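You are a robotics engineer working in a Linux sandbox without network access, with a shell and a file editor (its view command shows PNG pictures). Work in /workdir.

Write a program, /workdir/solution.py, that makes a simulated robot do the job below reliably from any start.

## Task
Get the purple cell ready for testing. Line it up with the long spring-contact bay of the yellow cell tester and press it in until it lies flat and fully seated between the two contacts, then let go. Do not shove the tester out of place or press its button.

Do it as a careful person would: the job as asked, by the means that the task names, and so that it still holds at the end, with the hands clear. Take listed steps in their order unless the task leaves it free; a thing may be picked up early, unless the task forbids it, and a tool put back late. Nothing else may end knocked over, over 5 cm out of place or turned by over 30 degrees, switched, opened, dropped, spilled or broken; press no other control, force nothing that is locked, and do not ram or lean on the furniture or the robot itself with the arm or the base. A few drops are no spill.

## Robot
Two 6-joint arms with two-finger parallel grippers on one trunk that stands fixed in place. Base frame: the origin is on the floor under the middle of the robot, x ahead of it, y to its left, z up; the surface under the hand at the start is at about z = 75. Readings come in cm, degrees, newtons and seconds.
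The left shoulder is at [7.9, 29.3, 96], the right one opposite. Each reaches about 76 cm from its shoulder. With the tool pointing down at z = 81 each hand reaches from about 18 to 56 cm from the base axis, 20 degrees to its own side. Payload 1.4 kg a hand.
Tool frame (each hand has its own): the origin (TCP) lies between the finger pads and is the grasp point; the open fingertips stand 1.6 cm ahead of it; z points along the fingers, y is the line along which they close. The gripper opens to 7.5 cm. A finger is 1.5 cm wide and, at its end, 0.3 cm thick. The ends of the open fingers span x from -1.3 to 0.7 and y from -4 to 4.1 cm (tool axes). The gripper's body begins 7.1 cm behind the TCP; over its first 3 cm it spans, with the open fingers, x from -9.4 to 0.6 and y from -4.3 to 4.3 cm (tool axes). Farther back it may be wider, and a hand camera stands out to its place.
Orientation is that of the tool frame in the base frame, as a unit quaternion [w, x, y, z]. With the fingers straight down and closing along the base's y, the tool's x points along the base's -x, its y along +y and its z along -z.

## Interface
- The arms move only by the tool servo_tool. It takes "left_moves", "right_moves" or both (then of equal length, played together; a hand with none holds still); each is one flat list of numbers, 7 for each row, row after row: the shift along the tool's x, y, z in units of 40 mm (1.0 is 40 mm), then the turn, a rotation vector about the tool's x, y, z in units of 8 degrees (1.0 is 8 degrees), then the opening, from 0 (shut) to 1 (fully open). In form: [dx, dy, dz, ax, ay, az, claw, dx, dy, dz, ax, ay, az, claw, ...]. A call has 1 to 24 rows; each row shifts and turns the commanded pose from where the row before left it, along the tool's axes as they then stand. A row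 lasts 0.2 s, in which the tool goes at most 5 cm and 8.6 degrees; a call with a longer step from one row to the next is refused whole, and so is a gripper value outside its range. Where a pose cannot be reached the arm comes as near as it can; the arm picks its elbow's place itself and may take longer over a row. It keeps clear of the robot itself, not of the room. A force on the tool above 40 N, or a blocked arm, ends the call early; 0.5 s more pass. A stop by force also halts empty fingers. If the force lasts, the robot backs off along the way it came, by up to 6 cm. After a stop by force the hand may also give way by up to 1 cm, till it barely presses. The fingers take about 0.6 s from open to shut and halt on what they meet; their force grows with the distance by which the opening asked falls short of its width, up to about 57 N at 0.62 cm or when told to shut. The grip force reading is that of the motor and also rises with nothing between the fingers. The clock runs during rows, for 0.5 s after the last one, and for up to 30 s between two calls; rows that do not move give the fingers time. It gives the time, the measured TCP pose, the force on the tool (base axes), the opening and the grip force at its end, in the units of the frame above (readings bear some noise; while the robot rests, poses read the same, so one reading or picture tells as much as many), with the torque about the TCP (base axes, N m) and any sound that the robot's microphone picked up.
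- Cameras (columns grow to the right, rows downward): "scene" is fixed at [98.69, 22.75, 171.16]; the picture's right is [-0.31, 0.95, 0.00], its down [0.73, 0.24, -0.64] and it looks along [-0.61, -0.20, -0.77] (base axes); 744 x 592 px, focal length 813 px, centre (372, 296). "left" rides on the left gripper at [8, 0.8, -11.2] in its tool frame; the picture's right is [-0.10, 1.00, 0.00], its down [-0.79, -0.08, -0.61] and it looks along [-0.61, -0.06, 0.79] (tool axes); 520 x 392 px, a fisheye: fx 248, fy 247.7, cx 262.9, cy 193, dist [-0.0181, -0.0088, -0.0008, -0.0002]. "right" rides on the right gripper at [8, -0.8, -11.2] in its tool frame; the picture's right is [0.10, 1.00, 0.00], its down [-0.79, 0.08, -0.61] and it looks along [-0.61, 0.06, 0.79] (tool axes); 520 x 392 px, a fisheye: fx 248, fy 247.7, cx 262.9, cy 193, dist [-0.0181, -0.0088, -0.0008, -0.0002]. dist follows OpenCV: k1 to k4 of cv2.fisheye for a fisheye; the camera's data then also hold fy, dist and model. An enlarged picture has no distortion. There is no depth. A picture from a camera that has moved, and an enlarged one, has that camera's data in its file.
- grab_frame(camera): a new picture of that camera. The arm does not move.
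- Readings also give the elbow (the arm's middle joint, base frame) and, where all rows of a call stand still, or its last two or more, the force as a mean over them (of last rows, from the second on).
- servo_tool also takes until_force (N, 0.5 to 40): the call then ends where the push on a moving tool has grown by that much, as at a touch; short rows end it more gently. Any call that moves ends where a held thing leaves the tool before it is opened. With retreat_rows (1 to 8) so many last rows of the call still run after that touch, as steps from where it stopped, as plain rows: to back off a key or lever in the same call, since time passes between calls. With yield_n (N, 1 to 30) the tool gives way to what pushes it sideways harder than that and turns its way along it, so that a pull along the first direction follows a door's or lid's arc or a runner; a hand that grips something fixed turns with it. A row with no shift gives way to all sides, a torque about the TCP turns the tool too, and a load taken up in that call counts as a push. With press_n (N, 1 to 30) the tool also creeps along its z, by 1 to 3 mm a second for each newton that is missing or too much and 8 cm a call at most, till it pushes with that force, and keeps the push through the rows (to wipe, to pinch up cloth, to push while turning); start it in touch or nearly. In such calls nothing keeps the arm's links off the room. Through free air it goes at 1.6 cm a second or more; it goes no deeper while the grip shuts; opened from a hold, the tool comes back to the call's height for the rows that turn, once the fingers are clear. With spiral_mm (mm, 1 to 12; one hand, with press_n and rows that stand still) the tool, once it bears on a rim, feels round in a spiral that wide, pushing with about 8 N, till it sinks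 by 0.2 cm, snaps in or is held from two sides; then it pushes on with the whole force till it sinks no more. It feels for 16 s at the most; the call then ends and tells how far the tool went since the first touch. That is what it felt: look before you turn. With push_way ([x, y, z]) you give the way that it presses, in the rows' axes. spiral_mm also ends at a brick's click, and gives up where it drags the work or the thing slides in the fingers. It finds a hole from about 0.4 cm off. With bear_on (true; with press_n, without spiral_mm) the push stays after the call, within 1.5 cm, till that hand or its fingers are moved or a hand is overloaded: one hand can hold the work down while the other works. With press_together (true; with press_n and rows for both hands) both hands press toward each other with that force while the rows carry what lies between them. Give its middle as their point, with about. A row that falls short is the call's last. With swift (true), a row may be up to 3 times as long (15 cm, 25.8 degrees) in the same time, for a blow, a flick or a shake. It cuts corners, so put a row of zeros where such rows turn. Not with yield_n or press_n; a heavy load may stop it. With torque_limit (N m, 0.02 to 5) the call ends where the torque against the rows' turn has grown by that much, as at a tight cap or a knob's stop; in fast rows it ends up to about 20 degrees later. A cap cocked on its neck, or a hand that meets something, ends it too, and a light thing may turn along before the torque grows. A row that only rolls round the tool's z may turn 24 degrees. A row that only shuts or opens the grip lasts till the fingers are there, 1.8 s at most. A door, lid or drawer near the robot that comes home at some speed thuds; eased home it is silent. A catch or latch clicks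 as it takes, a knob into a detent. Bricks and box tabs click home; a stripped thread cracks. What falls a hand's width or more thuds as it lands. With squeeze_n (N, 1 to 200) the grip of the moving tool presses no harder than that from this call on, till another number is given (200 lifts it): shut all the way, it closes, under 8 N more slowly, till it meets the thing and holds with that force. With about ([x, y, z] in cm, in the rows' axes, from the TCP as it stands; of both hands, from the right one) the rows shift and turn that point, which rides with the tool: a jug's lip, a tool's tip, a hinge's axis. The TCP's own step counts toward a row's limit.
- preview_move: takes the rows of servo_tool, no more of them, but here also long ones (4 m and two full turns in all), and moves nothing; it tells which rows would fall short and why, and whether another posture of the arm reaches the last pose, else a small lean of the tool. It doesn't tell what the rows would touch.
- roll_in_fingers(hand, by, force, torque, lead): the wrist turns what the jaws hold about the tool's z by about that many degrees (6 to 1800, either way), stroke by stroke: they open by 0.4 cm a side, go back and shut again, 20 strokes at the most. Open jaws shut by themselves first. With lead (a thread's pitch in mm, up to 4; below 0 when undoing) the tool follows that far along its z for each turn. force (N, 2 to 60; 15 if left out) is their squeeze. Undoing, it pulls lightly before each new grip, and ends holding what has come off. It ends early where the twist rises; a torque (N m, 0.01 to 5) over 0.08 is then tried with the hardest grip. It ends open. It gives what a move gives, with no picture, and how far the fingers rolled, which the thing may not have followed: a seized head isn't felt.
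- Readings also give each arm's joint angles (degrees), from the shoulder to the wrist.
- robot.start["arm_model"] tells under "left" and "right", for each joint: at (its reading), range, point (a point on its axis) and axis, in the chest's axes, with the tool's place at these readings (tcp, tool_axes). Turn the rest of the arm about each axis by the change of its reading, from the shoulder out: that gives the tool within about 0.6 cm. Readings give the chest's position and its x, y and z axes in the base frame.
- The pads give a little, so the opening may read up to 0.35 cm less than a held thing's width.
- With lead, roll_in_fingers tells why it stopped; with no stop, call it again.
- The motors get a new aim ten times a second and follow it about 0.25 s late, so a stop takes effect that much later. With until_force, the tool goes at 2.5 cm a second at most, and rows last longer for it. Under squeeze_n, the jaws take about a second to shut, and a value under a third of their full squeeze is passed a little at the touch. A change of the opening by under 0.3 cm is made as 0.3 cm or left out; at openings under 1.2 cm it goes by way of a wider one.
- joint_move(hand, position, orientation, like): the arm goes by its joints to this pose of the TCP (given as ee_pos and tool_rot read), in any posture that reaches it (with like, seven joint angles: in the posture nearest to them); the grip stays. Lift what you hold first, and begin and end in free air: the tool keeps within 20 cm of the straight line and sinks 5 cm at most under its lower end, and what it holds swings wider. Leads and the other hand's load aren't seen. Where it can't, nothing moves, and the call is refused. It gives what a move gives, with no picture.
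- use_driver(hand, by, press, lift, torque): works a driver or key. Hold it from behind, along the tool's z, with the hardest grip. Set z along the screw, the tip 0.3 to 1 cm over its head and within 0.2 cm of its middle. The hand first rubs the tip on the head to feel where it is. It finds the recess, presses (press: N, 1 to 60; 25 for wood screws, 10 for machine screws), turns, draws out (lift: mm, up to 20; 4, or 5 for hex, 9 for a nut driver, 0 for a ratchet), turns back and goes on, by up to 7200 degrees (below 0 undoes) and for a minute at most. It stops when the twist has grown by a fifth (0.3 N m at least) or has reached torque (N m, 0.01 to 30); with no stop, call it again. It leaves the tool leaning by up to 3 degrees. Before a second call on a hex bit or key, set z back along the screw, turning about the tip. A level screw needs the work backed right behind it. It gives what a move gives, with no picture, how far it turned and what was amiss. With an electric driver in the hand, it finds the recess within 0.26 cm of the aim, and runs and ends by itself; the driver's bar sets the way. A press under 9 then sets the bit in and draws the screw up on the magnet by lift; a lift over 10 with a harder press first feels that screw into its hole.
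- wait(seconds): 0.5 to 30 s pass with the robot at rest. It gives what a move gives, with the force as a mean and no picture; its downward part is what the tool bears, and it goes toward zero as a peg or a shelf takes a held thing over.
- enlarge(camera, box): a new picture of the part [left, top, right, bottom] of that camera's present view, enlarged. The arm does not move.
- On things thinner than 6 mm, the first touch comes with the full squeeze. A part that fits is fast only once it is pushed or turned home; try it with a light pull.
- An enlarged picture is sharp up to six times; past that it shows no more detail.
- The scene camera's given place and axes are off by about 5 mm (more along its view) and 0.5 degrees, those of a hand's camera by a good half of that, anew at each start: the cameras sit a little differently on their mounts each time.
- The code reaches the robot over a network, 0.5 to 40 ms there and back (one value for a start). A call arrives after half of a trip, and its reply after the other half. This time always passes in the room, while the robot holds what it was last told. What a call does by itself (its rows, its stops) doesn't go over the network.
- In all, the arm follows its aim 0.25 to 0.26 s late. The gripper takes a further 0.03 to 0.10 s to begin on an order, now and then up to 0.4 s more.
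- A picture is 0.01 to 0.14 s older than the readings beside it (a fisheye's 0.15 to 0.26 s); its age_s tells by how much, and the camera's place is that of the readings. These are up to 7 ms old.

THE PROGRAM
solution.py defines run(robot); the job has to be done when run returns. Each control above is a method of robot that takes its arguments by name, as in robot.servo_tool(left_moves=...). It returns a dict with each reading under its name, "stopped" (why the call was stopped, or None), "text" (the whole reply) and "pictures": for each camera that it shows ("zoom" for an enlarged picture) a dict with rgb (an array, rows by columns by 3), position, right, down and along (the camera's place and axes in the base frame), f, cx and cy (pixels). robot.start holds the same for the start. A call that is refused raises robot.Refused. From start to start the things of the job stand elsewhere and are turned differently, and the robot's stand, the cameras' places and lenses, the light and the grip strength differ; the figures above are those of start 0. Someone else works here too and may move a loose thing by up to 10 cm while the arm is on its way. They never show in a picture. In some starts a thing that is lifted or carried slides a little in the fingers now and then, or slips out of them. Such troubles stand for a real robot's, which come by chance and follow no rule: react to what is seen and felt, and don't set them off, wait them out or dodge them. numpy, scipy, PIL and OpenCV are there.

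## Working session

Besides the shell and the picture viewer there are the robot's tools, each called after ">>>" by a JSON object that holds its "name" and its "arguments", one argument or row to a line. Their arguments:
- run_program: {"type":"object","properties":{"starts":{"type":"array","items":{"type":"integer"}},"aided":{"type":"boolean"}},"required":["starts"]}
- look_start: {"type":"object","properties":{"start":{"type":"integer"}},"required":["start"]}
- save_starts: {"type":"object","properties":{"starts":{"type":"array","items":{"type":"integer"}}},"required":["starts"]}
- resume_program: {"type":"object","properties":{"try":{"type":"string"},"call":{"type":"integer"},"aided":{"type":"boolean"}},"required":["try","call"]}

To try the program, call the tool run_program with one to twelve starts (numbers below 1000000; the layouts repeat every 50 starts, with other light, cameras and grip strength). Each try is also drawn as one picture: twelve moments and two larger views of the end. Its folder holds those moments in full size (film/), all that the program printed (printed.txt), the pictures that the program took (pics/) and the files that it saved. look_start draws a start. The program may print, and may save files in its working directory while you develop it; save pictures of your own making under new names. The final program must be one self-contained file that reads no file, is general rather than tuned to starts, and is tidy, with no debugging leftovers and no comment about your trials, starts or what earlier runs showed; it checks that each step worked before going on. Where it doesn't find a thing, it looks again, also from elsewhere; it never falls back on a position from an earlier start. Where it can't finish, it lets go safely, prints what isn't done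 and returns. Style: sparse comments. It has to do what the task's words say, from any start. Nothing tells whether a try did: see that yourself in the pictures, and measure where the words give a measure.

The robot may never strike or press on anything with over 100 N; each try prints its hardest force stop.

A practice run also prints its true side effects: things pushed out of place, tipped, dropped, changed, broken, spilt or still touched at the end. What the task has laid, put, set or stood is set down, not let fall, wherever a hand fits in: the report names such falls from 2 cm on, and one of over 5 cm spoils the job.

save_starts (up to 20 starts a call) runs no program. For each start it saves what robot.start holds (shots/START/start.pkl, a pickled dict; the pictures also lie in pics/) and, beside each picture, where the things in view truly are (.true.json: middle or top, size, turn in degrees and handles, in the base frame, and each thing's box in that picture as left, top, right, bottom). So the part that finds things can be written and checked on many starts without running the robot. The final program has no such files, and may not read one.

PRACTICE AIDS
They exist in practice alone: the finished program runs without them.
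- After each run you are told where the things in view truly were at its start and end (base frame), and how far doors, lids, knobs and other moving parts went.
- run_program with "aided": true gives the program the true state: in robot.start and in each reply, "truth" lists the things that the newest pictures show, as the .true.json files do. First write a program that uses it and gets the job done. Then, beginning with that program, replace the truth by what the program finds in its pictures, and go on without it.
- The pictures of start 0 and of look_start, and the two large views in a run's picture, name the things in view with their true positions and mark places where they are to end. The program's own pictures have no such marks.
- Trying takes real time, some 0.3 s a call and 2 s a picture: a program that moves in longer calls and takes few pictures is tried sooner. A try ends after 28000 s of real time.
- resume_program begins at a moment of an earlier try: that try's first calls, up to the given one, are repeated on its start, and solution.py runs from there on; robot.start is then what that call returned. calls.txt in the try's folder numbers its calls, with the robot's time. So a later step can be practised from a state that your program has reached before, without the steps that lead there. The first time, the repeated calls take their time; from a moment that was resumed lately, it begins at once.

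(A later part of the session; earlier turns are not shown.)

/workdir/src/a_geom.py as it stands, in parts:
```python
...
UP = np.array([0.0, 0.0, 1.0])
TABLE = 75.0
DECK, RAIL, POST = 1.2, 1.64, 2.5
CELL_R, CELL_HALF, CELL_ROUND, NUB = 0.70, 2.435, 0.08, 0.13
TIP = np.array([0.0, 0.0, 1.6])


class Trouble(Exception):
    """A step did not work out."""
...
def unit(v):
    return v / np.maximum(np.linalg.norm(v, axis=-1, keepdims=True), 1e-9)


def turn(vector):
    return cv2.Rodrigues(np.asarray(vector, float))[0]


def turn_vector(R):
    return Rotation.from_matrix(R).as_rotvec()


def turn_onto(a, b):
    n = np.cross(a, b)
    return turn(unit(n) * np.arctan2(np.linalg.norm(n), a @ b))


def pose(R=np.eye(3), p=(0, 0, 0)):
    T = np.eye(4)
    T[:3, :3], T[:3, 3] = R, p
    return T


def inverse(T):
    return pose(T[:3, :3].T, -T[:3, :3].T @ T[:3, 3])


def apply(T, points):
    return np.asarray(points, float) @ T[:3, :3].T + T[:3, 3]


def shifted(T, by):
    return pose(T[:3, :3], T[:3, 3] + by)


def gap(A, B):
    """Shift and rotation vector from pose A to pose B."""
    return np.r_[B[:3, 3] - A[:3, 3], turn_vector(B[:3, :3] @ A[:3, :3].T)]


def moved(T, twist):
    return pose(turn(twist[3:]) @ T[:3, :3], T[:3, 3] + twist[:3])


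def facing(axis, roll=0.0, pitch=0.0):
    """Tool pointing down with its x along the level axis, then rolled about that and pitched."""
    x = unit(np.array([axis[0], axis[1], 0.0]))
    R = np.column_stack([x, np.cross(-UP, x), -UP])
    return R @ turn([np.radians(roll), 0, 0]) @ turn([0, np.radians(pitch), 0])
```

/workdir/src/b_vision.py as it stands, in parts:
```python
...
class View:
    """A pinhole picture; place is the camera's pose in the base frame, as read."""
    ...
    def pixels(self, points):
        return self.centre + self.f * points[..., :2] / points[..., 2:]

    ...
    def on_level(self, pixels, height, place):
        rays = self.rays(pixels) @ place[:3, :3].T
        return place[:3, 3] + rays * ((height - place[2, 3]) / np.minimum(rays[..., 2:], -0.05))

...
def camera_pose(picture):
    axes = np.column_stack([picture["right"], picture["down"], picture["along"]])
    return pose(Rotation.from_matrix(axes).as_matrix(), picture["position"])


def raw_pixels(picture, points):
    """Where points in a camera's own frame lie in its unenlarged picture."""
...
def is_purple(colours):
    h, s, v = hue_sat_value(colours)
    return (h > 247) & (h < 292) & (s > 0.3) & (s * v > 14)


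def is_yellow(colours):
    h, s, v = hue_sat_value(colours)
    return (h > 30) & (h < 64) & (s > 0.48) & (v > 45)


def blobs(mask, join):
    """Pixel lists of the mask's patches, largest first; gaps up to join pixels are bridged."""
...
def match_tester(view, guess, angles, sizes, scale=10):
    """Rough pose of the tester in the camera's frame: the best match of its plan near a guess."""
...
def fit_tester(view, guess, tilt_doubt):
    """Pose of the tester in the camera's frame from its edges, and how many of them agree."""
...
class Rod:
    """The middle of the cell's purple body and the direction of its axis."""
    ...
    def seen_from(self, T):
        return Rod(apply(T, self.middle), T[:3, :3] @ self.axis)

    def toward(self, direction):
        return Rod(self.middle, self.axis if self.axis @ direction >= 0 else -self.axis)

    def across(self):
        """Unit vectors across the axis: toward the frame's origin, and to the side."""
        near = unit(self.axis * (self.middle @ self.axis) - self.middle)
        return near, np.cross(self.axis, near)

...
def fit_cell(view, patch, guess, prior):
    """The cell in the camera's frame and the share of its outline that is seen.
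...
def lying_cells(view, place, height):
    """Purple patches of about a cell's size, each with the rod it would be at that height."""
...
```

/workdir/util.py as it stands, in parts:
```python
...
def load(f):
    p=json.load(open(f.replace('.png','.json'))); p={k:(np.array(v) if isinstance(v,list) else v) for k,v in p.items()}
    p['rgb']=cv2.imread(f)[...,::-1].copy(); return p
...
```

```bash
cd /workdir && cat > src/c_arm.py <<'EOF'
# ---------------------------------------------------------------- the arms

class Chain:
    """Kinematics of one arm."""

    def __init__(self, start, name):
        model = start["arm_model"][name]
        chest = pose(np.array(start["chest axes"]).T, start["chest position"])
        self.used = [i for i, axis in enumerate(model["axis"]) if np.linalg.norm(axis) > 0.5]
        self.home = np.radians(model["at"])[self.used]
        self.limits = np.radians(model["range"])[self.used]
        self.points = apply(chest, model["point"])[self.used]
        self.axes = unit(np.array(model["axis"])[self.used] @ chest[:3, :3].T)
        self.tool = chest @ pose(Rotation.from_matrix(np.array(model["tool_axes"]).T).as_matrix(), model["tcp"])

    def forward(self, q):
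        """The tool's pose and the Jacobian."""
        T, points, axes = np.eye(4), [], []
        for point, axis, angle in zip(self.points, self.axes, q - self.home):
            points.append(apply(T, point))
            axes.append(T[:3, :3] @ axis)
            R = turn(axis * angle)
            T = T @ pose(R, point - R @ point)
        T, axes = T @ self.tool, np.array(axes)
        return T, np.vstack([np.cross(axes, T[:3, 3] - np.array(points)).T, axes.T])

    def solve(self, target, q=None):
        """Joint angles for a pose, or None."""
        if q is None:
            q = self.home.copy()
            q[5] = 0
            for joint in (0, 5):
                T = self.forward(q)[0]
                a, b = (self.outward(T), self.outward(target)) if joint == 0 else (T[:3, 0], target[:3, 0])
                way = self.forward(q)[1][5, joint]
                q[joint] += np.sign(way) * np.arctan2(np.cross(a, b)[2], a[:2] @ b[:2])
            q = np.clip(q, *self.limits.T)
        weights, last = np.array([1, 1, 1, 20, 20, 20]), np.inf
        for count in range(40):
            T, J = self.forward(q)
            miss, J = weights * gap(T, target), weights[:, None] * J
            size = np.linalg.norm(miss)
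            if size < 0.01 or count > 5 and size > 0.97 * last:
                return q if size < 0.01 else None
            step = np.linalg.solve(J.T @ J + 0.3 * np.eye(6), J.T @ miss)
            q, last = np.clip(q + step * min(1, 0.5 / np.abs(step).max()), *self.limits.T), size
        return None

    def outward(self, T):
        return unit((T[:3, 3] - self.points[0]) * [1, 1, 0])

    def above(self, T, height):
        """A pose higher up and a little nearer, where the arm is stretched no more."""
        return shifted(T, height * (UP - 0.3 * self.outward(T)))

    def at_ease(self, T, spare=1.0):
        """Whether the pose is reached with room to spare for corrections."""
        q = self.solve(shifted(T, spare * (1.5 * self.outward(T) + 1.5 * UP)))
        margin = spare * np.radians([6, 6, 15, 6, 6, 8])
        return q is not None and bool(np.all((q > self.limits[:, 0] + margin) & (q < self.limits[:, 1] - margin)))
EOF
cat > src/d_hand.py <<'EOF'


class Camera:
    def __init__(self, robot, name, carrier=lambda: np.eye(4)):
        self.robot, self.name, self.carrier = robot, name, carrier
        self.picture = robot.start["pictures"][name]
        self.mount = inverse(carrier()) @ camera_pose(self.picture)
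        self.size = np.array(self.picture["rgb"].shape[1::-1])

    def enlarge(self, low, high):
        low = np.clip(low, 0, self.size - 30)
        box = [int(v) for v in (*low, *np.clip(high, low + 30, self.size))]
        return View(self.robot.enlarge(camera=self.name, box=box)["pictures"]["zoom"])

    def look(self, centre, radius):
        """An enlarged picture of a ball given in the base frame."""
        centre = apply(inverse(self.carrier() @ self.mount), centre)
        right = unit(np.cross([0, 1, 0], centre))
        down = np.cross(unit(centre), right)
        rim = raw_pixels(self.picture, centre + radius * np.array([right, -right, down, -down]))
        return self.enlarge(rim.min(0), rim.max(0))

    def look_round(self):
        return self.enlarge(0 * self.size, self.size)


class Hand:
    """One arm with its gripper and camera. aim is the commanded pose, which the soft arm trails."""

    STIFFNESS = np.array([80, 80, 80, 10, 10, 10]) * 100.0
    SHOULDER_DRAG = {1: np.radians(0.6), -1: np.radians(-0.9)}

    def __init__(self, robot, name):
        self.robot, self.name = robot, name
        self.chain = Chain(robot.start, name)
        self.reading = robot.start
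        self.aim, self.opening = self.tool, 7.5
        self.camera = Camera(robot, name, lambda: self.tool)
        self.tips = np.array([-0.3, 0.0, 1.7])
        self.heard = ""

    @property
    def tool(self):
        w, x, y, z = self.reading[self.name + "_tool_rot"]
        return pose(Rotation.from_quat([x, y, z, w]).as_matrix(), self.reading[self.name + "_ee_pos"])

    @property
    def joints(self):
        return np.radians(self.reading[self.name + "_joint angles"])[self.chain.used]

    @property
    def width(self):
        return self.reading[self.name + "_opening"]

    def holds(self):
        return self.opening == 0 and 0.95 < self.width < 1.75

    def send(self, poses, step=3.0, rest=1, **options):
        """Command these poses one after the other, in rows of at most step."""
        claw, rows = float(np.clip(self.opening / 7.5, 0, 1)), []
        for T in poses:
            g = gap(self.aim, T)
            count = int(np.ceil(max(np.linalg.norm(g[:3]) / step, np.degrees(np.linalg.norm(g[3:])) / 7, 0.1)))
            for i in range(count):
                R = moved(self.aim, g * i / count)[:3, :3]
                rows.append([*(g[:3] @ R / 4 / count), *(np.degrees(g[3:] @ R) / 8 / count), claw])
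            self.aim = T
        rows += [[0, 0, 0, 0, 0, 0, claw]] * rest
        for i in range(0, len(rows), 24):
            moves = {self.name + "_moves": [float(v) for row in rows[i:i + 24] for v in row]}
            self.reading = self.robot.servo_tool(**moves, **options)
            self.heard += str(self.reading.get("heard") or "")
            if self.reading["stopped"]:
                self.aim = self.tool
                raise Trouble(f"the {self.name} arm was stopped: {self.reading['stopped']}")

    def open(self, width):
        self.opening = width
        self.send([], rest=3)

    def shut(self):
        self.opening = 0
        self.send([], rest=5, squeeze_n=25)

    def jump(self, T):
        """Through free air by the joints; this also makes the aim known anew."""
        x, y, z, w = Rotation.from_matrix(T[:3, :3]).as_quat()
        self.reading = self.robot.joint_move(hand=self.name, position=[float(v) for v in T[:3, 3]],
                                             orientation=[float(w), float(x), float(y), float(z)])
        self.aim = T

    def travel(self, T, *then, step=3.0):
        """Along a straight line, turning the way round that the joints allow."""
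        first, last = self.chain.solve(self.aim, self.joints), self.chain.solve(T)
        if last is None:
            raise Trouble(f"a pose is out of the {self.name} arm's reach")
        first = self.joints if first is None else first
        shares = np.linspace(0, 1, int(np.degrees(np.abs(last - first).max()) / 12) + 2)[1:-1]
        way = [pose(self.chain.forward(first + s * (last - first))[0][:3, :3],
                    (1 - s) * self.aim[:3, 3] + s * T[:3, 3]) for s in shares]
        self.send([*way, T, *then], step, rest=2)

    def lead(self):
        """How far each joint's aim is ahead of the joint."""
        return np.linalg.solve(self.chain.forward(self.joints)[1], gap(self.tool, self.aim))

    def offset(self, T, angles):
        """The pose T changed as the tool would be by these turns of the joints."""
        q = self.joints
        return moved(T, gap(self.chain.forward(q)[0], self.chain.forward(q + angles)[0]))

    def jacobian(self, point):
        T, J = self.chain.forward(self.joints)
        return np.vstack([J[:3] + np.cross(J[3:].T, T[:3, :3] @ point).T, J[3:]])

    def nudge(self, point, shift, twist=np.zeros(3)):
        """A small move of a point of the tool, which is left rather free to roll about its x axis.

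        The shoulder sticks: it gets its friction taken up beforehand, or is left out of very small moves.
        """
        weights = np.eye(6)
        weights[3:, 3:] = np.diag([1, 5, 5]) @ self.tool[:3, :3].T
        J, wanted = weights @ self.jacobian(point), weights @ np.r_[shift, twist]
        damping, slack = np.diag([1, 1, 12, 1, 1, 0.3]), np.zeros(6)
        change = np.linalg.solve(J.T @ J + damping, J.T @ wanted)
        if abs(change[1]) < np.radians(0.15):
            J[:, 1] = 0
            change = np.linalg.solve(J.T @ J + damping, J.T @ wanted)
        else:
            way = int(np.sign(change[1]))
            slack[1] = way * max(0, way * (self.SHOULDER_DRAG[way] - self.lead()[1]))
        count = int(np.linalg.norm(shift) / 0.45) + 1
        self.send([self.offset(self.aim, slack + change * (i + 1) / count) for i in range(count)])

    def steer(self, point, goal, R=None, within=(0.15, 0.35), tries=5):
        """Nudge a point of the tool to a goal, within a level and an upright tolerance."""
        for _ in range(tries):
            miss = goal - apply(self.tool, point)
            twist = np.zeros(3) if R is None else turn_vector(R @ self.tool[:3, :3].T)
            if abs(miss[2]) < within[1]:
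                miss[2] = 0
            if np.linalg.norm(miss) < within[0] and np.linalg.norm(twist) < np.radians(2.5):
                return
            self.nudge(point, miss, twist)

    def bearing(self):
        """The upward force on the tool, in newtons."""
        return self.reading.get(self.name + "_mean force", self.reading[self.name + "_ft_force"])[2]

    def push(self, point, force):
        """Bear straight down with this force. Each joint is aimed by its own give, so that the tool doesn't skid."""
        give = self.jacobian(point)[:3].T @ (-force * UP) / self.STIFFNESS
        count = int(force / 2) + 1
        self.send([self.offset(self.aim, give * (i + 1) / count) for i in range(count)], rest=3)

    def ease(self):
        """Stop bearing on anything, without moving."""
        lead = self.lead()
        count = int(np.linalg.norm(gap(self.tool, self.aim)[:3]) / 0.8) + 1
        self.send([self.offset(self.tool, lead * (1 - (i + 1) / count)) for i in range(count)])
EOF
cat > src/b2_find.py <<'EOF'


def find_tester(view, guess, turns):
    """The tester's pose in the base frame, looked for near a guess and within so many degrees of its turn."""
    T = inverse(view.place) @ guess
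    if turns > 12:
        T = match_tester(view, T, range(-turns, turns, 10), (0.92, 1, 1.08), scale=5)
    if T is not None:
        T = match_tester(view, T, range(-9, 10, 3), (0.94, 1, 1.06))
    if T is None:
        return None
    T, agreeing = fit_tester(view, T, 5)
    log('  tester n', agreeing)
    return view.place @ T if agreeing > 280 and (view.place @ T)[2, 2] > 0.97 else None


def yellow_spots(view):
    """Guesses at the tester's pose, one for each large yellow patch."""
    spots = [view.on_level(patch.mean(0), TABLE + DECK, view.place) for patch in blobs(is_yellow(view.smooth), 9)[:4]]
    return [pose(p=spot - [0, 2.5, DECK]) for spot in spots]


def loose_cell(view, patch, guess):
    """The cell in the base frame, fitted with the belief that it lies about level."""
    def prior(rod):
        rod = rod.seen_from(view.place)
        return np.array([(rod.middle[2] - guess.middle[2]) / 3, rod.axis[2] / 0.1])

    rod, share = fit_cell(view, patch, guess.seen_from(inverse(view.place)), prior)
    log('  loose share', round(share, 2))
    return rod.seen_from(view.place) if share > 0.45 else None


def expected_cell(view, guess, doubt=0.5):
    """The cell in the base frame near a good guess, and the share of it seen; shade may split its patch."""
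    rod = guess.seen_from(inverse(view.place))
    per_cm = view.f / rod.middle[2]
    line = view.pixels(rod.middle + np.outer(np.linspace(-2.2, 2.2, 12), rod.axis))
    patches = [patch for patch in blobs(is_purple(view.smooth), 0.2 * per_cm)
               if len(patch) > 0.08 * per_cm ** 2 and np.linalg.norm(line - patch.mean(0), axis=1).min() < 2 * per_cm]
    if sum(map(len, patches)) < 1.2 * per_cm ** 2:
        return guess, 0.0
    side = rod.across()[1]

    def prior(trial):
        return np.array([(trial.middle - rod.middle) @ side / (2 * doubt), trial.axis @ side / 0.1])

    rod, share = fit_cell(view, np.vstack(patches), rod, prior)
    return rod.seen_from(view.place).toward(guess.axis), share


def groove_sign(view, rod):
    """Above zero if the groove of the plus end shows at the end to which the axis points."""
    return TRUTH(view, rod)
EOF
cat > src/e_job.py <<'EOF'


# ---------------------------------------------------------------- planning

GRIP = np.array([-0.3, 0.0, 1.05])


def holding(cell, side, roll, pitch):
    """The tool's pose on a cell, with its camera over the plus end (side 1) or the minus end (-1)."""
    R = facing(side * cell.axis, roll, pitch)
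    return pose(R, cell.middle - R @ GRIP)


def lean_to_reach(hand, cell, side, pitch, most, spare=1.0):
    """The least roll with which the hand reaches the cell, or None."""
    outward = hand.chain.outward(pose(p=cell.middle))
    way = 1 if facing(side * cell.axis, 10)[:3, 2] @ outward > 0 else -1
    for roll in way * np.arange(0, most + 1, 4):
        T = holding(cell, side, roll, pitch)
        if hand.chain.at_ease(T, spare):
            return roll
    return None


class Job:
    def __init__(self, robot):
        self.robot = robot
        self.hands = [Hand(robot, "left"), Hand(robot, "right")]
        self.scene = Camera(robot, "scene")
        self.tester = self.cell = None

    @property
    def bay(self):
        return Rod(apply(self.tester, [SEAT_X, 0, SEAT]), self.tester[:3, 0])

    # ------------------------------------------------------------ finding

    def park(self, hand):
        place = hand.chain.points[0] * [1, 1.15, 0] + [19, 0, TABLE + 23]
        if np.linalg.norm(hand.tool[:3, 3] - place) > 3:
            hand.jump(pose(facing([-1, 0]), place))

    def survey(self):
        """Find the tester and the cell with the scene camera."""
        whole = self.scene.look_round()
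        tester = cell = None
        for guess in yellow_spots(whole):
            tester = find_tester(self.scene.look(apply(guess, [0, 2.5, DECK]), 8), guess, 180)
            if tester is not None:
                break
        for _, guess in lying_cells(whole, whole.place, TABLE + CELL_R):
            view = self.scene.look(guess.middle, 5)
            for patch, guess in lying_cells(view, view.place, TABLE + CELL_R)[:1]:
                rod = loose_cell(view, patch, guess)
                if rod is not None:
                    rod = Rod(view.on_level(view.pixels(apply(inverse(view.place), rod.middle)), TABLE + CELL_R, view.place),
                              rod.axis * [1, 1, 0])
                    cell = rod.toward(rod.axis * groove_sign(view, rod))
            if cell is not None:
                break
        if tester is None or cell is None:
            raise Trouble("the tester or the cell is not to be seen")
        eye = whole.place[:3, 3]
        origin = eye + (tester[:3, 3] - eye) * (eye[2] - TABLE) / (eye[2] - tester[2, 3])
        self.tester, self.cell = pose(turn_onto(tester[:3, 2], UP) @ tester[:3, :3], origin), cell
        log('survey', self.tester[:3, 3], self.tester[:3, 0], cell.middle, cell.axis)

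    # ------------------------------------------------------------ picking up

    def choose_grip(self, cell):
        """The hand, side, roll and pitch with which the cell can be both picked up and put in."""
        best = None
        for pitch in sorted(range(-24, 25, 4), key=abs):
            if best is not None and best[0] <= abs(pitch):
                break
            for hand in self.hands:
                for side in (1, -1):
                    roll = lean_to_reach(hand, cell, side, pitch, 16)
                    lean = None if roll is None else lean_to_reach(hand, Rod(self.bay.middle + 1.5 * UP, self.bay.axis), side, pitch, 36)
                    if lean is not None:
                        cost = abs(pitch) + abs(roll) + 0.5 * abs(lean)
                        if best is None or cost < best[0]:
                            best = cost, hand, side, roll, pitch, lean
        return best

    def sight_cell(self, hand, radius):
        for radius in (radius, 13):
            view = hand.camera.look(self.cell.middle, radius)
            for patch, guess in lying_cells(view, view.place, self.cell.middle[2]):
                rod = loose_cell(view, patch, guess)
                if rod is not None:
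                    self.cell = rod.toward(rod.axis * groove_sign(view, rod))
                    log('cell', self.cell.middle, self.cell.axis)
                    return
        raise Trouble("the cell is not where it was")

    def pick(self):
        for _ in range(4):
            plan = self.choose_grip(self.cell)
            if plan is None:
                raise Trouble("no grip")
            _, hand, side, roll, pitch, lean = plan
            log('plan', hand.name, side, roll, pitch, lean)
            for other in self.hands:
                if other is not hand:
                    self.park(other)
            before, T = self.cell, holding(self.cell, side, roll, pitch)
            hand.opening = 3.0
            hand.travel(hand.chain.above(T, 8), hand.chain.above(T, 5))
            self.sight_cell(hand, 6)
            if np.linalg.norm(self.cell.middle - before.middle) < 3 and self.cell.axis @ before.axis > 0.96:
                break
        T = holding(self.cell, side, roll, pitch)
        hand.send([shifted(T, 2.2 * UP)], 1.5, rest=2)
        self.sight_cell(hand, 4)
        cell = self.cell
        tilt = turn_onto(unit(cell.axis * [1, 1, 0]), cell.axis)
        R = tilt @ holding(cell, side, roll, pitch)[:3, :3]
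        hand.steer(GRIP, cell.middle + 1.6 * UP, R, (0.2, 0.5))
        hand.steer(GRIP, cell.middle + 0.7 * UP, R, (0.2, 0.3), 2)
        for width in (3.0, 2.0) if abs(roll) > 5 else (3.0,):
            if width != hand.opening:
                hand.open(width)
            self.touch_down(hand, GRIP, cell.middle)
        hand.ease()
        hand.shut()
        log('shut', hand.width, apply(hand.tool, GRIP) - cell.middle)
        if not hand.holds():
            raise Trouble("the fingers missed the cell")
        held = self.see_held(hand, hand.camera.look(apply(hand.tool, GRIP), 4), Rod(GRIP, R.T @ cell.axis))
        depth = (CELL_R - (width / 2 + 0.3) * abs(R[2, 1]) - 0.4 * abs(R[2, 0])) / abs(R[2, 2])
        hand.tips = np.array([GRIP[0], held.middle[1], held.middle[2] + depth])
        self.floor = apply(hand.tool, held.middle)[2] - CELL_R
        hand.nudge(held.middle, 1.5 * UP)
        hand.send([hand.chain.above(hand.aim, CARRY - CELL_R - (apply(hand.aim, held.middle)[2] - CELL_R - self.floor))], 1.5)
        held = self.see_held(hand, hand.camera.look(apply(hand.tool, GRIP), 4), held)
        return hand, held

    def touch_down(self, hand, point, goal):
        """Lower till the tool comes to rest on something, keeping a point of it over the goal."""
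        for _ in range(10):
            before = apply(hand.tool, point)
            hand.nudge(point, (goal - before) * [1, 1, 0] - 0.4 * UP)
            here = apply(hand.tool, point)
            log('  down', here - goal, np.degrees(hand.lead()), hand.bearing())
            if before[2] - here[2] < 0.12 and hand.lead()[1] > np.radians(1.35):
                return
        raise Trouble("the fingers met nothing")

    def see_held(self, hand, view, held):
        """The cell in the tool's frame."""
        rod, share = expected_cell(view, held.seen_from(hand.tool), 0.3)
        rod = rod.seen_from(inverse(hand.tool))
        log('  held', rod.middle, rod.axis, round(share, 2), hand.width)
        if not hand.holds() or share < 0.2 or np.linalg.norm(rod.middle - GRIP) > 2.5:
            raise Trouble("the cell is not in the fingers")
        return rod

    # ------------------------------------------------------------ putting in

    def see_tester(self, hand):
        view = hand.camera.look(apply(self.tester, [0, 1.8, 2]), 5.5)
        tester = find_tester(view, self.tester, 0)
        if tester is None:
            raise Trouble("the tester is not where it was")
        self.tester = tester
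        return view

    def insert(self, hand, held):
        side = 1 if held.axis[0] > 0 else -1
        pitch = np.degrees(np.arcsin(side * held.axis[2]))
        roll = lean_to_reach(hand, Rod(self.bay.middle + 1.5 * UP, self.bay.axis), side, pitch, 44)
        if roll is None:
            raise Trouble("the bay is out of reach with this grip")
        R = facing(side * self.bay.axis, roll, pitch)
        hover = np.r_[self.bay.middle[:2], self.floor + CARRY]
        log('insert', side, roll, pitch)
        hand.travel(pose(R, hover - R @ held.middle), step=2.0)
        low = 2.4 + 0.008 * abs(roll)
        for count in range(30):
            held = self.see_held(hand, self.see_tester(hand), held)
            cell = held.seen_from(hand.tool)
            x, y, z = apply(inverse(self.tester), cell.middle) - [SEAT_X, 0, 0] - OFFSET
            twist = turn_vector(turn_onto(cell.axis, self.bay.axis))
            skew = np.degrees(np.linalg.norm(twist))
            log('at', np.array([x, y, z]), np.degrees(twist @ self.tester[:3, :3]), 'lead', np.degrees(hand.lead()), hand.bearing(), TRUE())
            pressing = hand.lead()[1] > np.radians(1.5)
            if z < low + 0.1 or pressing and z < 2.85:
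                break
            if pressing and z < 3.5:
                log('on a post')
                hand.ease()
                hand.nudge(held.middle, 0.8 * self.tester[:3, 2])
                continue
            lined_up = abs(x) < 0.09 and abs(y) < 0.16 and skew < 1.5
            if z > 3.9:
                sink = min(z - 3.7, 0.7) if np.hypot(x, y) < 0.6 else 0
            elif z > 3.1:
                sink = 0.4 if lined_up else min(0, z - 3.35)
            else:
                sink = min(0.35, max(0.2, z - low))
            hand.nudge(held.middle, self.tester[:3, :3] @ [-x, -y, -sink], twist)
        else:
            raise Trouble("the cell would not line up with the bay")
        hand.ease()
        hand.open(2.1)
        self.cell = cell
        R = hand.tool[:3, :3]
        start = apply(hand.tool, hand.tips)
        for rise in (0.9, 1.9):
            hand.nudge(hand.tips, start - rise * R[:, 2] - apply(hand.tool, hand.tips))
        hand.open(3.5)

    def see_in_bay(self, hand):
        """The cell in the tester's frame."""
        guess = self.cell.seen_from(inverse(self.tester))
        view = self.see_tester(hand)
        self.cell, share = expected_cell(view, guess.seen_from(self.tester))
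        rod = self.cell.seen_from(inverse(self.tester))
        log('in bay', rod.middle, rod.axis, round(share, 2), TRUE())
        if share < 0.35:
            raise Trouble("the cell is not to be seen in the bay")
        return rod

    def press(self, hand, force):
        """Press on the cell with the tips of the nearly shut fingers astride its back."""
        R = hand.tool[:3, :3]
        astride = hand.tips + [0, 0, 0.5]
        goal = self.cell.middle
        hand.steer(astride, goal - 0.8 * R[:, 2], R, (0.15, 0.3))
        hand.open(0.9)
        hand.steer(astride, goal - 0.5 * R[:, 2], R, (0.12, 0.35))
        log('astride', (apply(hand.tool, astride) - goal) @ self.tester[:3, :3], hand.width, TRUE())
        hand.heard = ""
        hand.nudge(astride, goal - apply(hand.tool, astride) - 0.3 * UP)
        log('touch', (apply(hand.tool, astride) - goal) @ self.tester[:3, :3], np.degrees(hand.lead()), hand.bearing(), hand.heard, TRUE())
        hand.push(astride, force)
        log('pushed', (apply(hand.tool, astride) - goal) @ self.tester[:3, :3], np.degrees(hand.lead()), hand.bearing(), hand.heard, hand.width, TRUE())
        hand.camera.look(goal, 5)
        hand.ease()
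        log('eased', (apply(hand.tool, astride) - goal) @ self.tester[:3, :3], TRUE())
        start = apply(hand.tool, astride)
        for rise in (0.9, 1.8):
            hand.nudge(astride, start + rise * unit(UP - R[:, 2]) - apply(hand.tool, astride))
        hand.open(3.5)

    def run(self):
        self.survey()
        hand, held = self.pick()
        self.insert(hand, held)
        self.see_in_bay(hand)
        self.press(hand, 12)
        self.see_in_bay(hand)
        hand.send([hand.chain.above(hand.aim, 10)])


def run(robot):
    Job(robot).run()
EOF
cat > src/z_dev.py <<'EOF'


# ---- development hooks
np.set_printoptions(precision=2, suppress=True, linewidth=220)
OFFSET = np.zeros(3)
STATE = {}
_LOG = []
def log(*a):
    _LOG.append(' '.join(str(x) for x in a))
    open('log.txt', 'a').write(f"[{STATE.get('n', 0)}] " + _LOG[-1] + '\n')
class Spy:
    def __init__(s, r):
        s._r = r; s.start = r.start; s.Refused = r.Refused; s.note(r.start); STATE['n'] = 0
    def note(s, o):
        for t in o.get('truth') or []:
            if t['name'] == 'lithium cell' and (('cell' not in STATE and abs(t['centre'][2] - 75.7) < .06) or 'cell' in STATE and s.mine(t, o)):
                STATE['cell'] = t
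            if t['name'] == 'tester bay': STATE['bay'] = t
    def mine(s, t, o):
        others = [u for u in o['truth'] if u['name'] in ('remote control', 'cell tray')]
        STATE.setdefault('others', {}).update({u['name']: u['centre'] for u in others})
        b = np.array(STATE['bay']['top'][:2]) if 'bay' in STATE else np.array([50, 4])
        if 'b0' not in STATE: STATE['b0'] = b
        return all(np.linalg.norm(np.array(t['centre'][:2]) - STATE['b0'] - d) > 1.5 for d in ([-9.5, -26.3], [-26.9, -46]))
    def __getattr__(s, k):
        f = getattr(s._r, k)
        def call(**a):
            STATE['n'] += 1
            o = f(**a); s.note(o)
            if o.get('stopped'): log('STOPPED', o['stopped'], o.get('heard'))
            return o
        return call
def TRUE():
    if 'cell' not in STATE or 'bay' not in STATE: return ''
    c, b = STATE['cell'], STATE['bay']
    d = (np.array(c['centre']) - [*b['top'][:2], 75]) @ turn(UP * np.radians(b['yaw']))
    return f"TRUE {d} yaw {c['yaw']} bay {b['top'][:2]} {b['yaw']}"
def TRUTH(view, rod):
    a = np.radians(STATE['cell']['yaw']); s = np.sign(rod.axis @ [np.cos(a), np.sin(a), 0])
    import pickle
    pickle.dump(dict(rgb=view.rgb, f=view.f, centre=view.centre, place=view.place, middle=rod.middle, axis=rod.axis, sign=s), open(f"pol_{STATE['n']:03d}.pkl", 'wb'))
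    return s
_run = run
def run(robot):
    import traceback
    try:
        _run(Spy(robot))
    except Exception:
        log(traceback.format_exc()); print(traceback.format_exc()[-600:])
    print(TRUE())
EOF
python - <<'EOF'
s=open('/workdir/src/a_geom.py').read()
s=s.replace("TIP = np.array([0.0, 0.0, 1.6])\n","SEAT, SEAT_X = 1.9, -0.065\nCARRY = 4.9\n")
open('/workdir/src/a_geom.py','w').write(s)
EOF
cat > build.sh <<'EOF'
#!/bin/bash
cat src/a_geom.py src/b_vision.py src/b2_find.py > solution.py; printf '\n\n' >> solution.py; cat src/c_arm.py src/d_hand.py src/e_job.py src/z_dev.py "$@" >> solution.py
python -m pyflakes solution.py 2>/dev/null; python -c "import ast;ast.parse(open('solution.py').read())"
EOF
./build.sh
cat > t5.py <<'EOF'
import pickle,json,time
exec(open('solution.py').read())
class R: pass
for s in range(0,40):
    d=pickle.load(open(f'shots/{s}/start.pkl','rb')); th=json.load(open(f'shots/{s}/pics/000_scene.true.json'))['things']
    c=[t for t in th if t['name']=='lithium cell' and t['centre'][2]<75.8][0]; bay=[t for t in th if t['name']=='tester bay'][0]['top']
    a=np.radians(c['yaw']); ax=np.array([np.cos(a),np.sin(a),0]); r=R(); r.start=d
    t0=time.time(); j=Job(r); j.tester=pose(turn(UP*np.pi/4),[*bay[:2],75]); b=j.choose_grip(Rod(c['centre'],ax))
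    print(s,c['centre'][:2],c['yaw'],bay[:2],b and (b[1].name,*[int(x) for x in b[2:]]),round(time.time()-t0,1),end=' | ' if s%2==0 else '\n')
EOF
python t5.py
```

```text
0 [40.3, -1.7] 11.0 [48.9, 7.7] ('left', -1, 0, 0, 0) 0.0 | 1 [44.5, -8.1] 131.0 [59.5, 4.2] None 0.7
2 [40.0, -6.3] -102.0 [55.9, 7.7] ('left', -1, 0, -4, 12) 0.2 | 3 [34.0, -10.4] -132.0 [48.9, 0.6] ('left', 1, 0, 0, -4) 0.0
4 [40.8, -5.6] -57.0 [52.4, 4.2] ('left', -1, 0, -8, 8) 0.3 | 5 [31.4, -11.7] 64.0 [45.3, 4.2] ('left', 1, 0, 0, 0) 0.0
6 [39.2, -7.6] 148.0 [52.4, 4.2] ('left', 1, 0, -8, -4) 0.3 | 7 [41.3, -5.1] 136.0 [52.4, 4.2] ('left', 1, 0, -8, -4) 0.3
8 [41.7, -9.3] 62.0 [55.9, 0.6] ('left', -1, 4, 0, 20) 0.4 | 9 [41.3, -8.6] 38.0 [48.9, 0.6] ('left', 1, -4, 0, -4) 0.1
10 [36.5, -2.7] -56.0 [45.3, 4.2] ('left', -1, 0, 0, 0) 0.0 | 11 [29.5, -13.2] 103.0 [45.3, 4.2] ('left', 1, 0, -4, 0) 0.1
12 [32.5, -6.2] 99.0 [48.9, 7.7] ('left', 1, 0, 0, 0) 0.0 | 13 [43.4, -0.7] 129.0 [55.9, 7.7] ('left', 1, 0, -4, -8) 0.2
14 [31.2, -9.0] -147.0 [45.3, 4.2] ('left', 1, 0, 0, 0) 0.0 | 15 [41.0, -0.7] -50.0 [48.9, 7.7] ('left', -1, 0, 0, 0) 0.0
16 [31.4, -8.3] -37.0 [45.3, 4.2] ('left', -1, 0, 0, 0) 0.0 | 17 [48.6, -9.1] 96.0 [59.5, 4.2] None 0.7
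18 [40.2, -5.1] -160.0 [52.4, 4.2] ('left', 1, 0, 0, -4) 0.0 | 19 [37.1, -5.9] -52.0 [52.4, 11.3] ('left', -1, 0, 0, 4) 0.0
20 [34.9, -11.8] -159.0 [52.4, 4.2] ('left', -1, 0, 0, 8) 0.0 | 21 [46.0, 1.2] -72.0 [55.9, 7.7] ('left', -1, 0, -4, 12) 0.3
22 [43.2, 1.8] -165.0 [52.4, 11.2] ('left', 1, 0, 0, 0) 0.0 | 23 [43.8, -13.6] -124.0 [59.5, 4.2] ('left', 1, 12, 0, -20) 0.6
24 [47.1, -3.1] 11.0 [55.9, 7.7] ('left', -1, 4, -12, 8) 0.4 | 25 [32.0, -8.3] -154.0 [48.9, 7.7] ('left', 1, 0, 0, 0) 0.0
26 [38.3, -5.6] 28.0 [52.4, 4.2] ('left', 1, 0, 0, -4) 0.0 | 27 [41.6, -14.8] 146.0 [55.9, 0.6] ('left', 1, 8, -20, -20) 0.5
28 [41.3, -3.4] 133.0 [52.4, 4.2] ('left', 1, 0, -4, -4) 0.2 | 29 [36.0, -8.8] -61.0 [52.4, 4.2] ('left', -1, 0, -4, 8) 0.1
30 [39.1, -6.7] -19.0 [52.4, 4.2] ('left', -1, 0, -4, 8) 0.1 | 31 [43.4, -11.6] 33.0 [59.5, 4.2] ('left', 1, -12, 0, -20) 0.6
32 [40.1, -5.6] -99.0 [52.4, 4.2] ('left', -1, -4, 0, 8) 0.1 | 33 [38.2, -5.7] -87.0 [48.9, 0.6] ('left', -1, 0, 0, 4) 0.0
34 [36.8, -11.4] 178.0 [52.4, 4.2] ('left', 1, 8, 0, -4) 0.2 | 35 [41.4, -5.2] 53.0 [55.9, 7.7] ('left', 1, 0, 0, -8) 0.0
36 [43.8, -13.2] -38.0 [55.9, 0.6] ('right', -1, 0, -24, 8) 0.5 | 37 [38.5, -6.9] -8.0 [52.4, 4.2] ('left', -1, 4, 0, 8) 0.1
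38 [39.8, -11.1] 22.0 [52.4, -2.9] ('left', 1, -4, 0, -12) 0.2 | 39 [37.8, -8.3] 140.0 [52.4, 4.2] ('left', 1, 0, -8, -4) 0.3
```

>>> {"name": "run_program", "arguments": {
  "starts": [0],
  "aided": true
}}

```text
start 0: the program ran to its end; ended at 78 s after 91 calls; force stops 0; side effects: none; picture: runs/013_start0/film.png
truly, at the start (base frame, cm): lithium cell middle [40.3, -1.7, 75.7], turned 11.0 degrees; tester bay top [48.9, 7.7, 76.2], turned 45.0 degrees; left pad reverse key middle [42.6, -17.0, 77.5], slid to -0.0 (shut 0.0, open 0.2); lithium cell middle [39.4, -18.6, 75.9], turned -129.0 degrees; left pad inner key middle [42.7, -18.9, 77.5], slid to -0.0 (shut 0.0, open 0.2); left pad outer key middle [44.6, -16.8, 77.5], slid to -0.0 (shut 0.0, open 0.2); test button middle [48.5, 10.9, 76.5], slid to -0.0 (shut 0.0, open 0.2); remote control lid middle [41.0, -19.8, 77.0], turned to -0.0 degrees (shut 0.0, open 125.0); right pad reverse key middle [38.4, -22.2, 77.5], slid to -0.0 (shut 0.0, open 0.2); cell tester middle [47.0, 9.6, 76.2], turned 45.0 degrees; right pad inner key middle [40.2, -22.1, 77.5], slid to -0.0 (shut 0.0, open 0.2); left pad forward key middle [44.6, -18.7, 77.5], slid to -0.0 (shut 0.0, open 0.2); remote control middle [41.1, -20.0, 76.0], turned -129.0 degrees; right pad outer key middle [38.6, -24.0, 77.5], slid to -0.0 (shut 0.0, open 0.2); right pad forward key middle [40.5, -24.0, 77.5], slid to -0.0 (shut 0.0, open 0.2); near small motor middle [39.9, -28.1, 75.8], turned 53.0 degrees
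truly, at the end (base frame, cm): lithium cell middle [48.8, 7.6, 76.9], turned 44.0 degrees; tester bay top [48.8, 7.6, 76.2], turned 44.0 degrees; test button middle [48.5, 10.8, 76.5], slid to -0.0 (shut 0.0, open 0.2); cell tester middle [47.0, 9.5, 76.2], turned 44.0 degrees; lithium cell middle [22.0, -38.2, 76.1], turned -134.0 degrees; craft stick offcut middle [62.0, 9.0, 75.1], turned -35.0 degrees; cell tray middle [23.7, -39.9, 75.7], turned -135.0 degrees; craft stick middle [58.3, -3.9, 75.1], turned -132.0 degrees; craft stick middle [60.7, -2.5, 75.1], turned -125.0 degrees; craft stick middle [64.1, 1.9, 75.1], turned -127.0 degrees; craft stick middle [63.1, -1.0, 75.1], turned -132.0 degrees; near gear motor middle [39.0, -30.0, 75.5], turned 71.0 degrees; spare motor middle [12.3, -42.1, 75.8], turned -75.0 degrees; right pad outer key middle [38.6, -24.0, 77.5], slid to -0.0 (shut 0.0, open 0.2); near small motor middle [39.9, -28.1, 75.8], turned 53.0 degrees; right pad reverse key middle [38.4, -22.2, 77.5], slid to -0.0 (shut 0.0, open 0.2)
truly, parts that move: left pad reverse key slides from 0 (shut) to 2 (open) mm: -0 at the start, -0 to -0 on the way, -0 at the end; left pad inner key slides from 0 (shut) to 2 (open) mm: -0 at the start, -0 to -0 on the way, -0 at the end; left pad outer key slides from 0 (shut) to 2 (open) mm: -0 at the start, -0 to -0 on the way, -0 at the end; test button slides from 0 (shut) to 2 (open) mm: -0 at the start, -0 to -0 on the way, -0 at the end; remote control lid turns from 0 (shut) to 125 (open) degrees: -0 at the start, -0 to -0 on the way, -0 at the end; right pad reverse key slides from 0 (shut) to 2 (open) mm: -0 at the start, -0 to -0 on the way, -0 at the end; right pad inner key slides from 0 (shut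) to 2 (open) mm: -0 at the start, -0 to -0 on the way, -0 at the end; left pad forward key slides from 0 (shut) to 2 (open) mm: -0 at the start, -0 to -0 on the way, -0 at the end
TRUE [0.  0.  1.9] yaw 44.0 bay [48.8, 7.6] 44.0
```

```bash
cd /workdir && cat runs/013_start0/log.txt | cut -c1-200
```

```text
[2]   tester n 668
[3]   loose share 1.0
[3] survey [48.41  8.04 75.  ] [0.71 0.71 0.  ] [39.89 -1.28 75.7 ] [0.98 0.19 0.  ]
[3] plan left -1 0 0 0
[6]   loose share 0.92
[6] cell [40.11 -0.79 75.38] [ 0.99  0.14 -0.05]
[8]   loose share 1.0
[8] cell [40.47 -0.73 75.57] [ 0.99  0.14 -0.06]
[16]   down [-0.02  0.05  0.17] [ 0.06  0.56  0.15 -0.27  0.2   0.29] 1.2
[17]   down [0.01 0.06 0.14] [ 0.12  0.81  0.6  -1.09  0.2   0.36] 2.6
[18]   down [-0.02  0.04  0.13] [ 0.15  1.32  0.52 -1.49  0.23  0.39] 3.7
[19]   down [-0.    0.07  0.1 ] [ 0.19  1.49  1.06 -2.42  0.14  0.43] 7.5
[21] shut 1.29 [0.02 0.14 0.17]
[22]   held [-0.27  0.14  1.13] [-1.   -0.01 -0.  ] 0.51 1.29
[25]   held [-0.28  0.11  1.16] [-1.   -0.01 -0.  ] 0.53 1.29
[25] insert -1 0 0.19795603414062246
[27]   tester n 572
[27]   held [-0.31  0.12  1.18] [-1.   -0.01 -0.01] 0.53 1.29
[27] at [-0.72 -0.    5.28] [-0.    2.48 -1.91] lead [-0.12  0.43 -0.27  0.16  0.22  0.2 ] 0.44 TRUE [-0.78  0.07  5.3 ] yaw 47.0 bay [48.9, 7.7] 45.0
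[29]   tester n 584
[29]   held [-0.35  0.13  1.17] [-1.   -0.01 -0.01] 0.53 1.29
[29] at [0.15 0.26 5.09] [ 0.    1.05 -0.83] lead [-0.17  0.38 -0.11 -0.48 -0.53 -0.62] 0.0 TRUE [0.07 0.35 5.2 ] yaw 46.0 bay [48.9, 7.7] 45.0
[31]   tester n 571
[31]   held [-0.31  0.12  1.17] [-1.   -0.01 -0.01] 0.47 1.29
[31] at [-0.06 -0.1   4.46] [-0.   -0.44  0.21] lead [-0.1   0.63 -0.13 -0.12 -0.2  -0.33] 1.0 TRUE [-0.14  0.    4.5 ] yaw 45.0 bay [48.9, 7.7] 45.0
[33]   tester n 562
[33]   held [-0.34  0.13  1.13] [-1.   -0.01 -0.01] 0.49 1.29
[33] at [ 0.05 -0.2   4.06] [ 0.   -0.28  0.15] lead [-0.09  1.04 -0.33  0.34  0.17 -0.18] 1.4 TRUE [ 0.   -0.14  4.1 ] yaw 45.0 bay [48.9, 7.7] 45.0
[35]   tester n 563
[35]   held [-0.35  0.16  1.19] [-1.   -0.01 -0.01] 0.55 1.29
[35] at [-0.01  0.21  3.23] [ 0.   -0.2   0.11] lead [-0.02  0.1   0.5  -0.39  0.37  0.06] 0.8 TRUE [-0.07  0.21  3.3 ] yaw 45.0 bay [48.9, 7.7] 45.0
[37]   tester n 557
[37]   held [-0.33  0.14  1.15] [-1.   -0.01 -0.  ] 0.52 1.29
[37] at [0.04 0.04 3.13] [ 0.   -0.62 -0.2 ] lead [ 0.01  0.34 -0.61  0.69  0.34  0.04] -0.2 TRUE [-0.    0.14  3.1 ] yaw 45.0 bay [48.9, 7.7] 45.0
[39]   tester n 557
[39]   held [-0.34  0.11  1.15] [-1.   -0.01 -0.01] 0.44 1.29
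[39] at [0.13 0.11 3.  ] [-0.   0.2 -0.1] lead [ 0.24  0.85 -0.46  0.2   0.52  0.14] 2.4 TRUE [0.07 0.21 3.  ] yaw 45.0 bay [48.9, 7.7] 45.0
[41]   tester n 557
[41]   held [-0.34  0.11  1.15] [-1.   -0.01 -0.01] 0.45 1.29
[41] at [0.13 0.11 3.  ] [-0.    0.19 -0.15] lead [ 0.36  1.3  -0.5  -0.16  0.33  0.17] 2.9 TRUE [0.07 0.21 3.  ] yaw 45.0 bay [48.9, 7.7] 45.0
[43]   tester n 556
[43]   held [-0.33  0.15  1.16] [-1.   -0.01 -0.01] 0.45 1.29
[43] at [0.13 0.11 3.  ] [ 0.    0.26 -0.24] lead [ 0.47  1.45  0.04 -0.97  0.13  0.03] 3.1 TRUE [0.07 0.21 3.  ] yaw 45.0 bay [48.9, 7.7] 45.0
[45]   tester n 556
[45]   held [-0.33  0.12  1.17] [-1.   -0.01 -0.01] 0.47 1.29
[45] at [0.13 0.1  3.  ] [-0.    0.31 -0.2 ] lead [ 0.51  1.29  1.12 -2.25 -0.23 -0.04] 5.5 TRUE [0.07 0.21 3.  ] yaw 45.0 bay [48.9, 7.7] 45.0
[47]   tester n 556
[47]   held [-0.33  0.12  1.16] [-1.   -0.01 -0.02] 0.42 1.29
[47] at [0.12 0.09 2.98] [ 0.    0.92 -0.32] lead [ 0.57  1.73  1.08 -2.59 -0.53 -0.16] 6.4 TRUE [0.07 0.07 3.  ] yaw 45.0 bay [48.9, 7.7] 45.0
[47] on a post
[50]   tester n 558
[50]   held [-0.31  0.12  1.14] [-1.   -0.01 -0.02] 0.46 1.29
[50] at [0.08 0.12 3.24] [-0.    0.96 -0.29] lead [ 0.04 -1.52  0.06  0.31 -0.15 -0.06] -2.1 TRUE [-0.    0.14  3.3 ] yaw 45.0 bay [48.9, 7.7] 45.0
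[52]   tester n 570
[52]   held [-0.32  0.13  1.14] [-1.   -0.01 -0.02] 0.43 1.29
[52] at [-0.15  0.02  2.99] [ 0.   -0.03 -0.06] lead [-0.05  0.51  0.39 -0.1  -0.19 -0.09] 2.0 TRUE [-0.21  0.07  3.  ] yaw 45.0 bay [48.9, 7.7] 45.0
[54]   tester n 576
[54]   held [-0.34  0.14  1.18] [-1.   -0.01 -0.02] 0.43 1.29
[54] at [-0.14  0.02  2.95] [-0.    0.08 -0.03] lead [-0.07  0.92  0.57 -0.66 -0.01 -0.16] 2.4 TRUE [-0.21  0.07  3.  ] yaw 45.0 bay [48.9, 7.7] 45.0
[56]   tester n 577
[56]   held [-0.34  0.11  1.16] [-1.   -0.   -0.02] 0.43 1.29
[56] at [-0.14  0.02  2.95] [ 0.   -0.23 -0.05] lead [-0.14  1.34  0.45 -0.99  0.06 -0.25] 4.7 TRUE [-0.21  0.07  3.  ] yaw 45.0 bay [48.9, 7.7] 45.0
[58]   tester n 582
[58]   held [-0.35  0.11  1.18] [-1.   -0.01 -0.02] 0.43 1.29
[58] at [-0.13  0.02  2.92] [-0.   -0.47  0.05] lead [-0.16  1.74  0.4  -1.39  0.28 -0.32] 6.3 TRUE [-0.21  0.07  3.  ] yaw 45.0 bay [48.9, 7.7] 45.0
[58] on a post
[61]   tester n 567
[61]   held [-0.33  0.16  1.17] [-1.   -0.01 -0.02] 0.5 1.29
[61] at [-0.21  0.28  3.36] [ 0.   -0.83 -0.24] lead [-0.18 -1.   -0.41  0.04  0.   -0.04] -2.3 TRUE [-0.29  0.28  3.4 ] yaw 45.0 bay [48.8, 7.7] 44.0
[63]   tester n 558
[63]   held [-0.31  0.14  1.15] [-1.   -0.   -0.01] 0.47 1.29
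[63] at [-0.01 -0.01  3.53] [ 0.   -0.28 -0.25] lead [-0.13 -0.8  -0.55  0.01  0.21 -0.15] -1.3 TRUE [-0.07 -0.07  3.6 ] yaw 45.0 bay [48.8, 7.7] 44.0
[65]   tester n 557
[65]   held [-0.36  0.13  1.2 ] [-1.   -0.01 -0.03] 0.45 1.29
[65] at [ 0.22 -0.25  3.5 ] [-0.    0.94 -0.13] lead [ 0.11  0.66  0.22 -0.28  0.32 -0.2 ] -0.2 TRUE [ 0.15 -0.28  3.6 ] yaw 45.0 bay [48.8, 7.7] 44.0
[67]   tester n 558
[67]   held [-0.28  0.15  1.04] [-1.   -0.01  0.  ] 0.46 1.29
[67] at [0.04 0.02 3.32] [-0.   -0.99  0.03] lead [-0.02  0.24  0.43 -0.11 -0.31 -0.28] 0.6 TRUE [0.  0.  3.3] yaw 44.0 bay [48.8, 7.7] 44.0
[69]   tester n 590
[69]   held [-0.33  0.12  1.16] [-1.   -0.01 -0.01] 0.39 1.29
[69] at [0.06 0.27 2.58] [-0.   -0.31  0.01] lead [ 0.28  0.43  0.01 -0.06  0.44  0.11] 0.5 TRUE [-0.    0.28  2.6 ] yaw 45.0 bay [48.8, 7.7] 44.0
[71]   tester n 611
[71]   held [-0.32  0.13  1.13] [-1.   -0.   -0.01] 0.39 1.29
[71] at [0.03 0.13 2.47] [-0.   -0.15 -0.42] lead [ 0.33  0.33  0.64 -0.8   0.43  0.19] 2.0 TRUE [-0.    0.14  2.5 ] yaw 45.0 bay [48.8, 7.6] 44.0
[77]   tester n 633
[77] in bay [0.   0.03 2.42] [1.   0.01 0.02] 0.68 TRUE [0.07 0.07 2.5 ] yaw 45.0 bay [48.8, 7.6] 44.0
[82] astride [-0.02  0.08  0.66] 0.99 TRUE [0.07 0.07 2.5 ] yaw 45.0 bay [48.8, 7.6] 44.0
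[83] touch [-0.08 -0.04  0.03] [-0.    0.73  0.28 -0.67  0.32  0.13] 1.3  TRUE [0.07 0.07 2.5 ] yaw 45.0 bay [48.8, 7.6] 44.0
[84] pushed [ 0.15  0.02 -0.74] [-0.03  3.36  2.85 -1.77  2.76 -0.13] 11.41 snap 0.86 TRUE [0.  0.  1.9] yaw 44.0 bay [48.8, 7.6] 44.0
[86] eased [ 0.15 -0.12 -0.56] TRUE [0.  0.  1.9] yaw 44.0 bay [48.8, 7.6] 44.0
[90]   tester n 678
[90] in bay [-0.06 -0.02  1.92] [ 1.    0.   -0.01] 0.7 TRUE [0.  0.  1.9] yaw 44.0 bay [48.8, 7.6] 44.0
```

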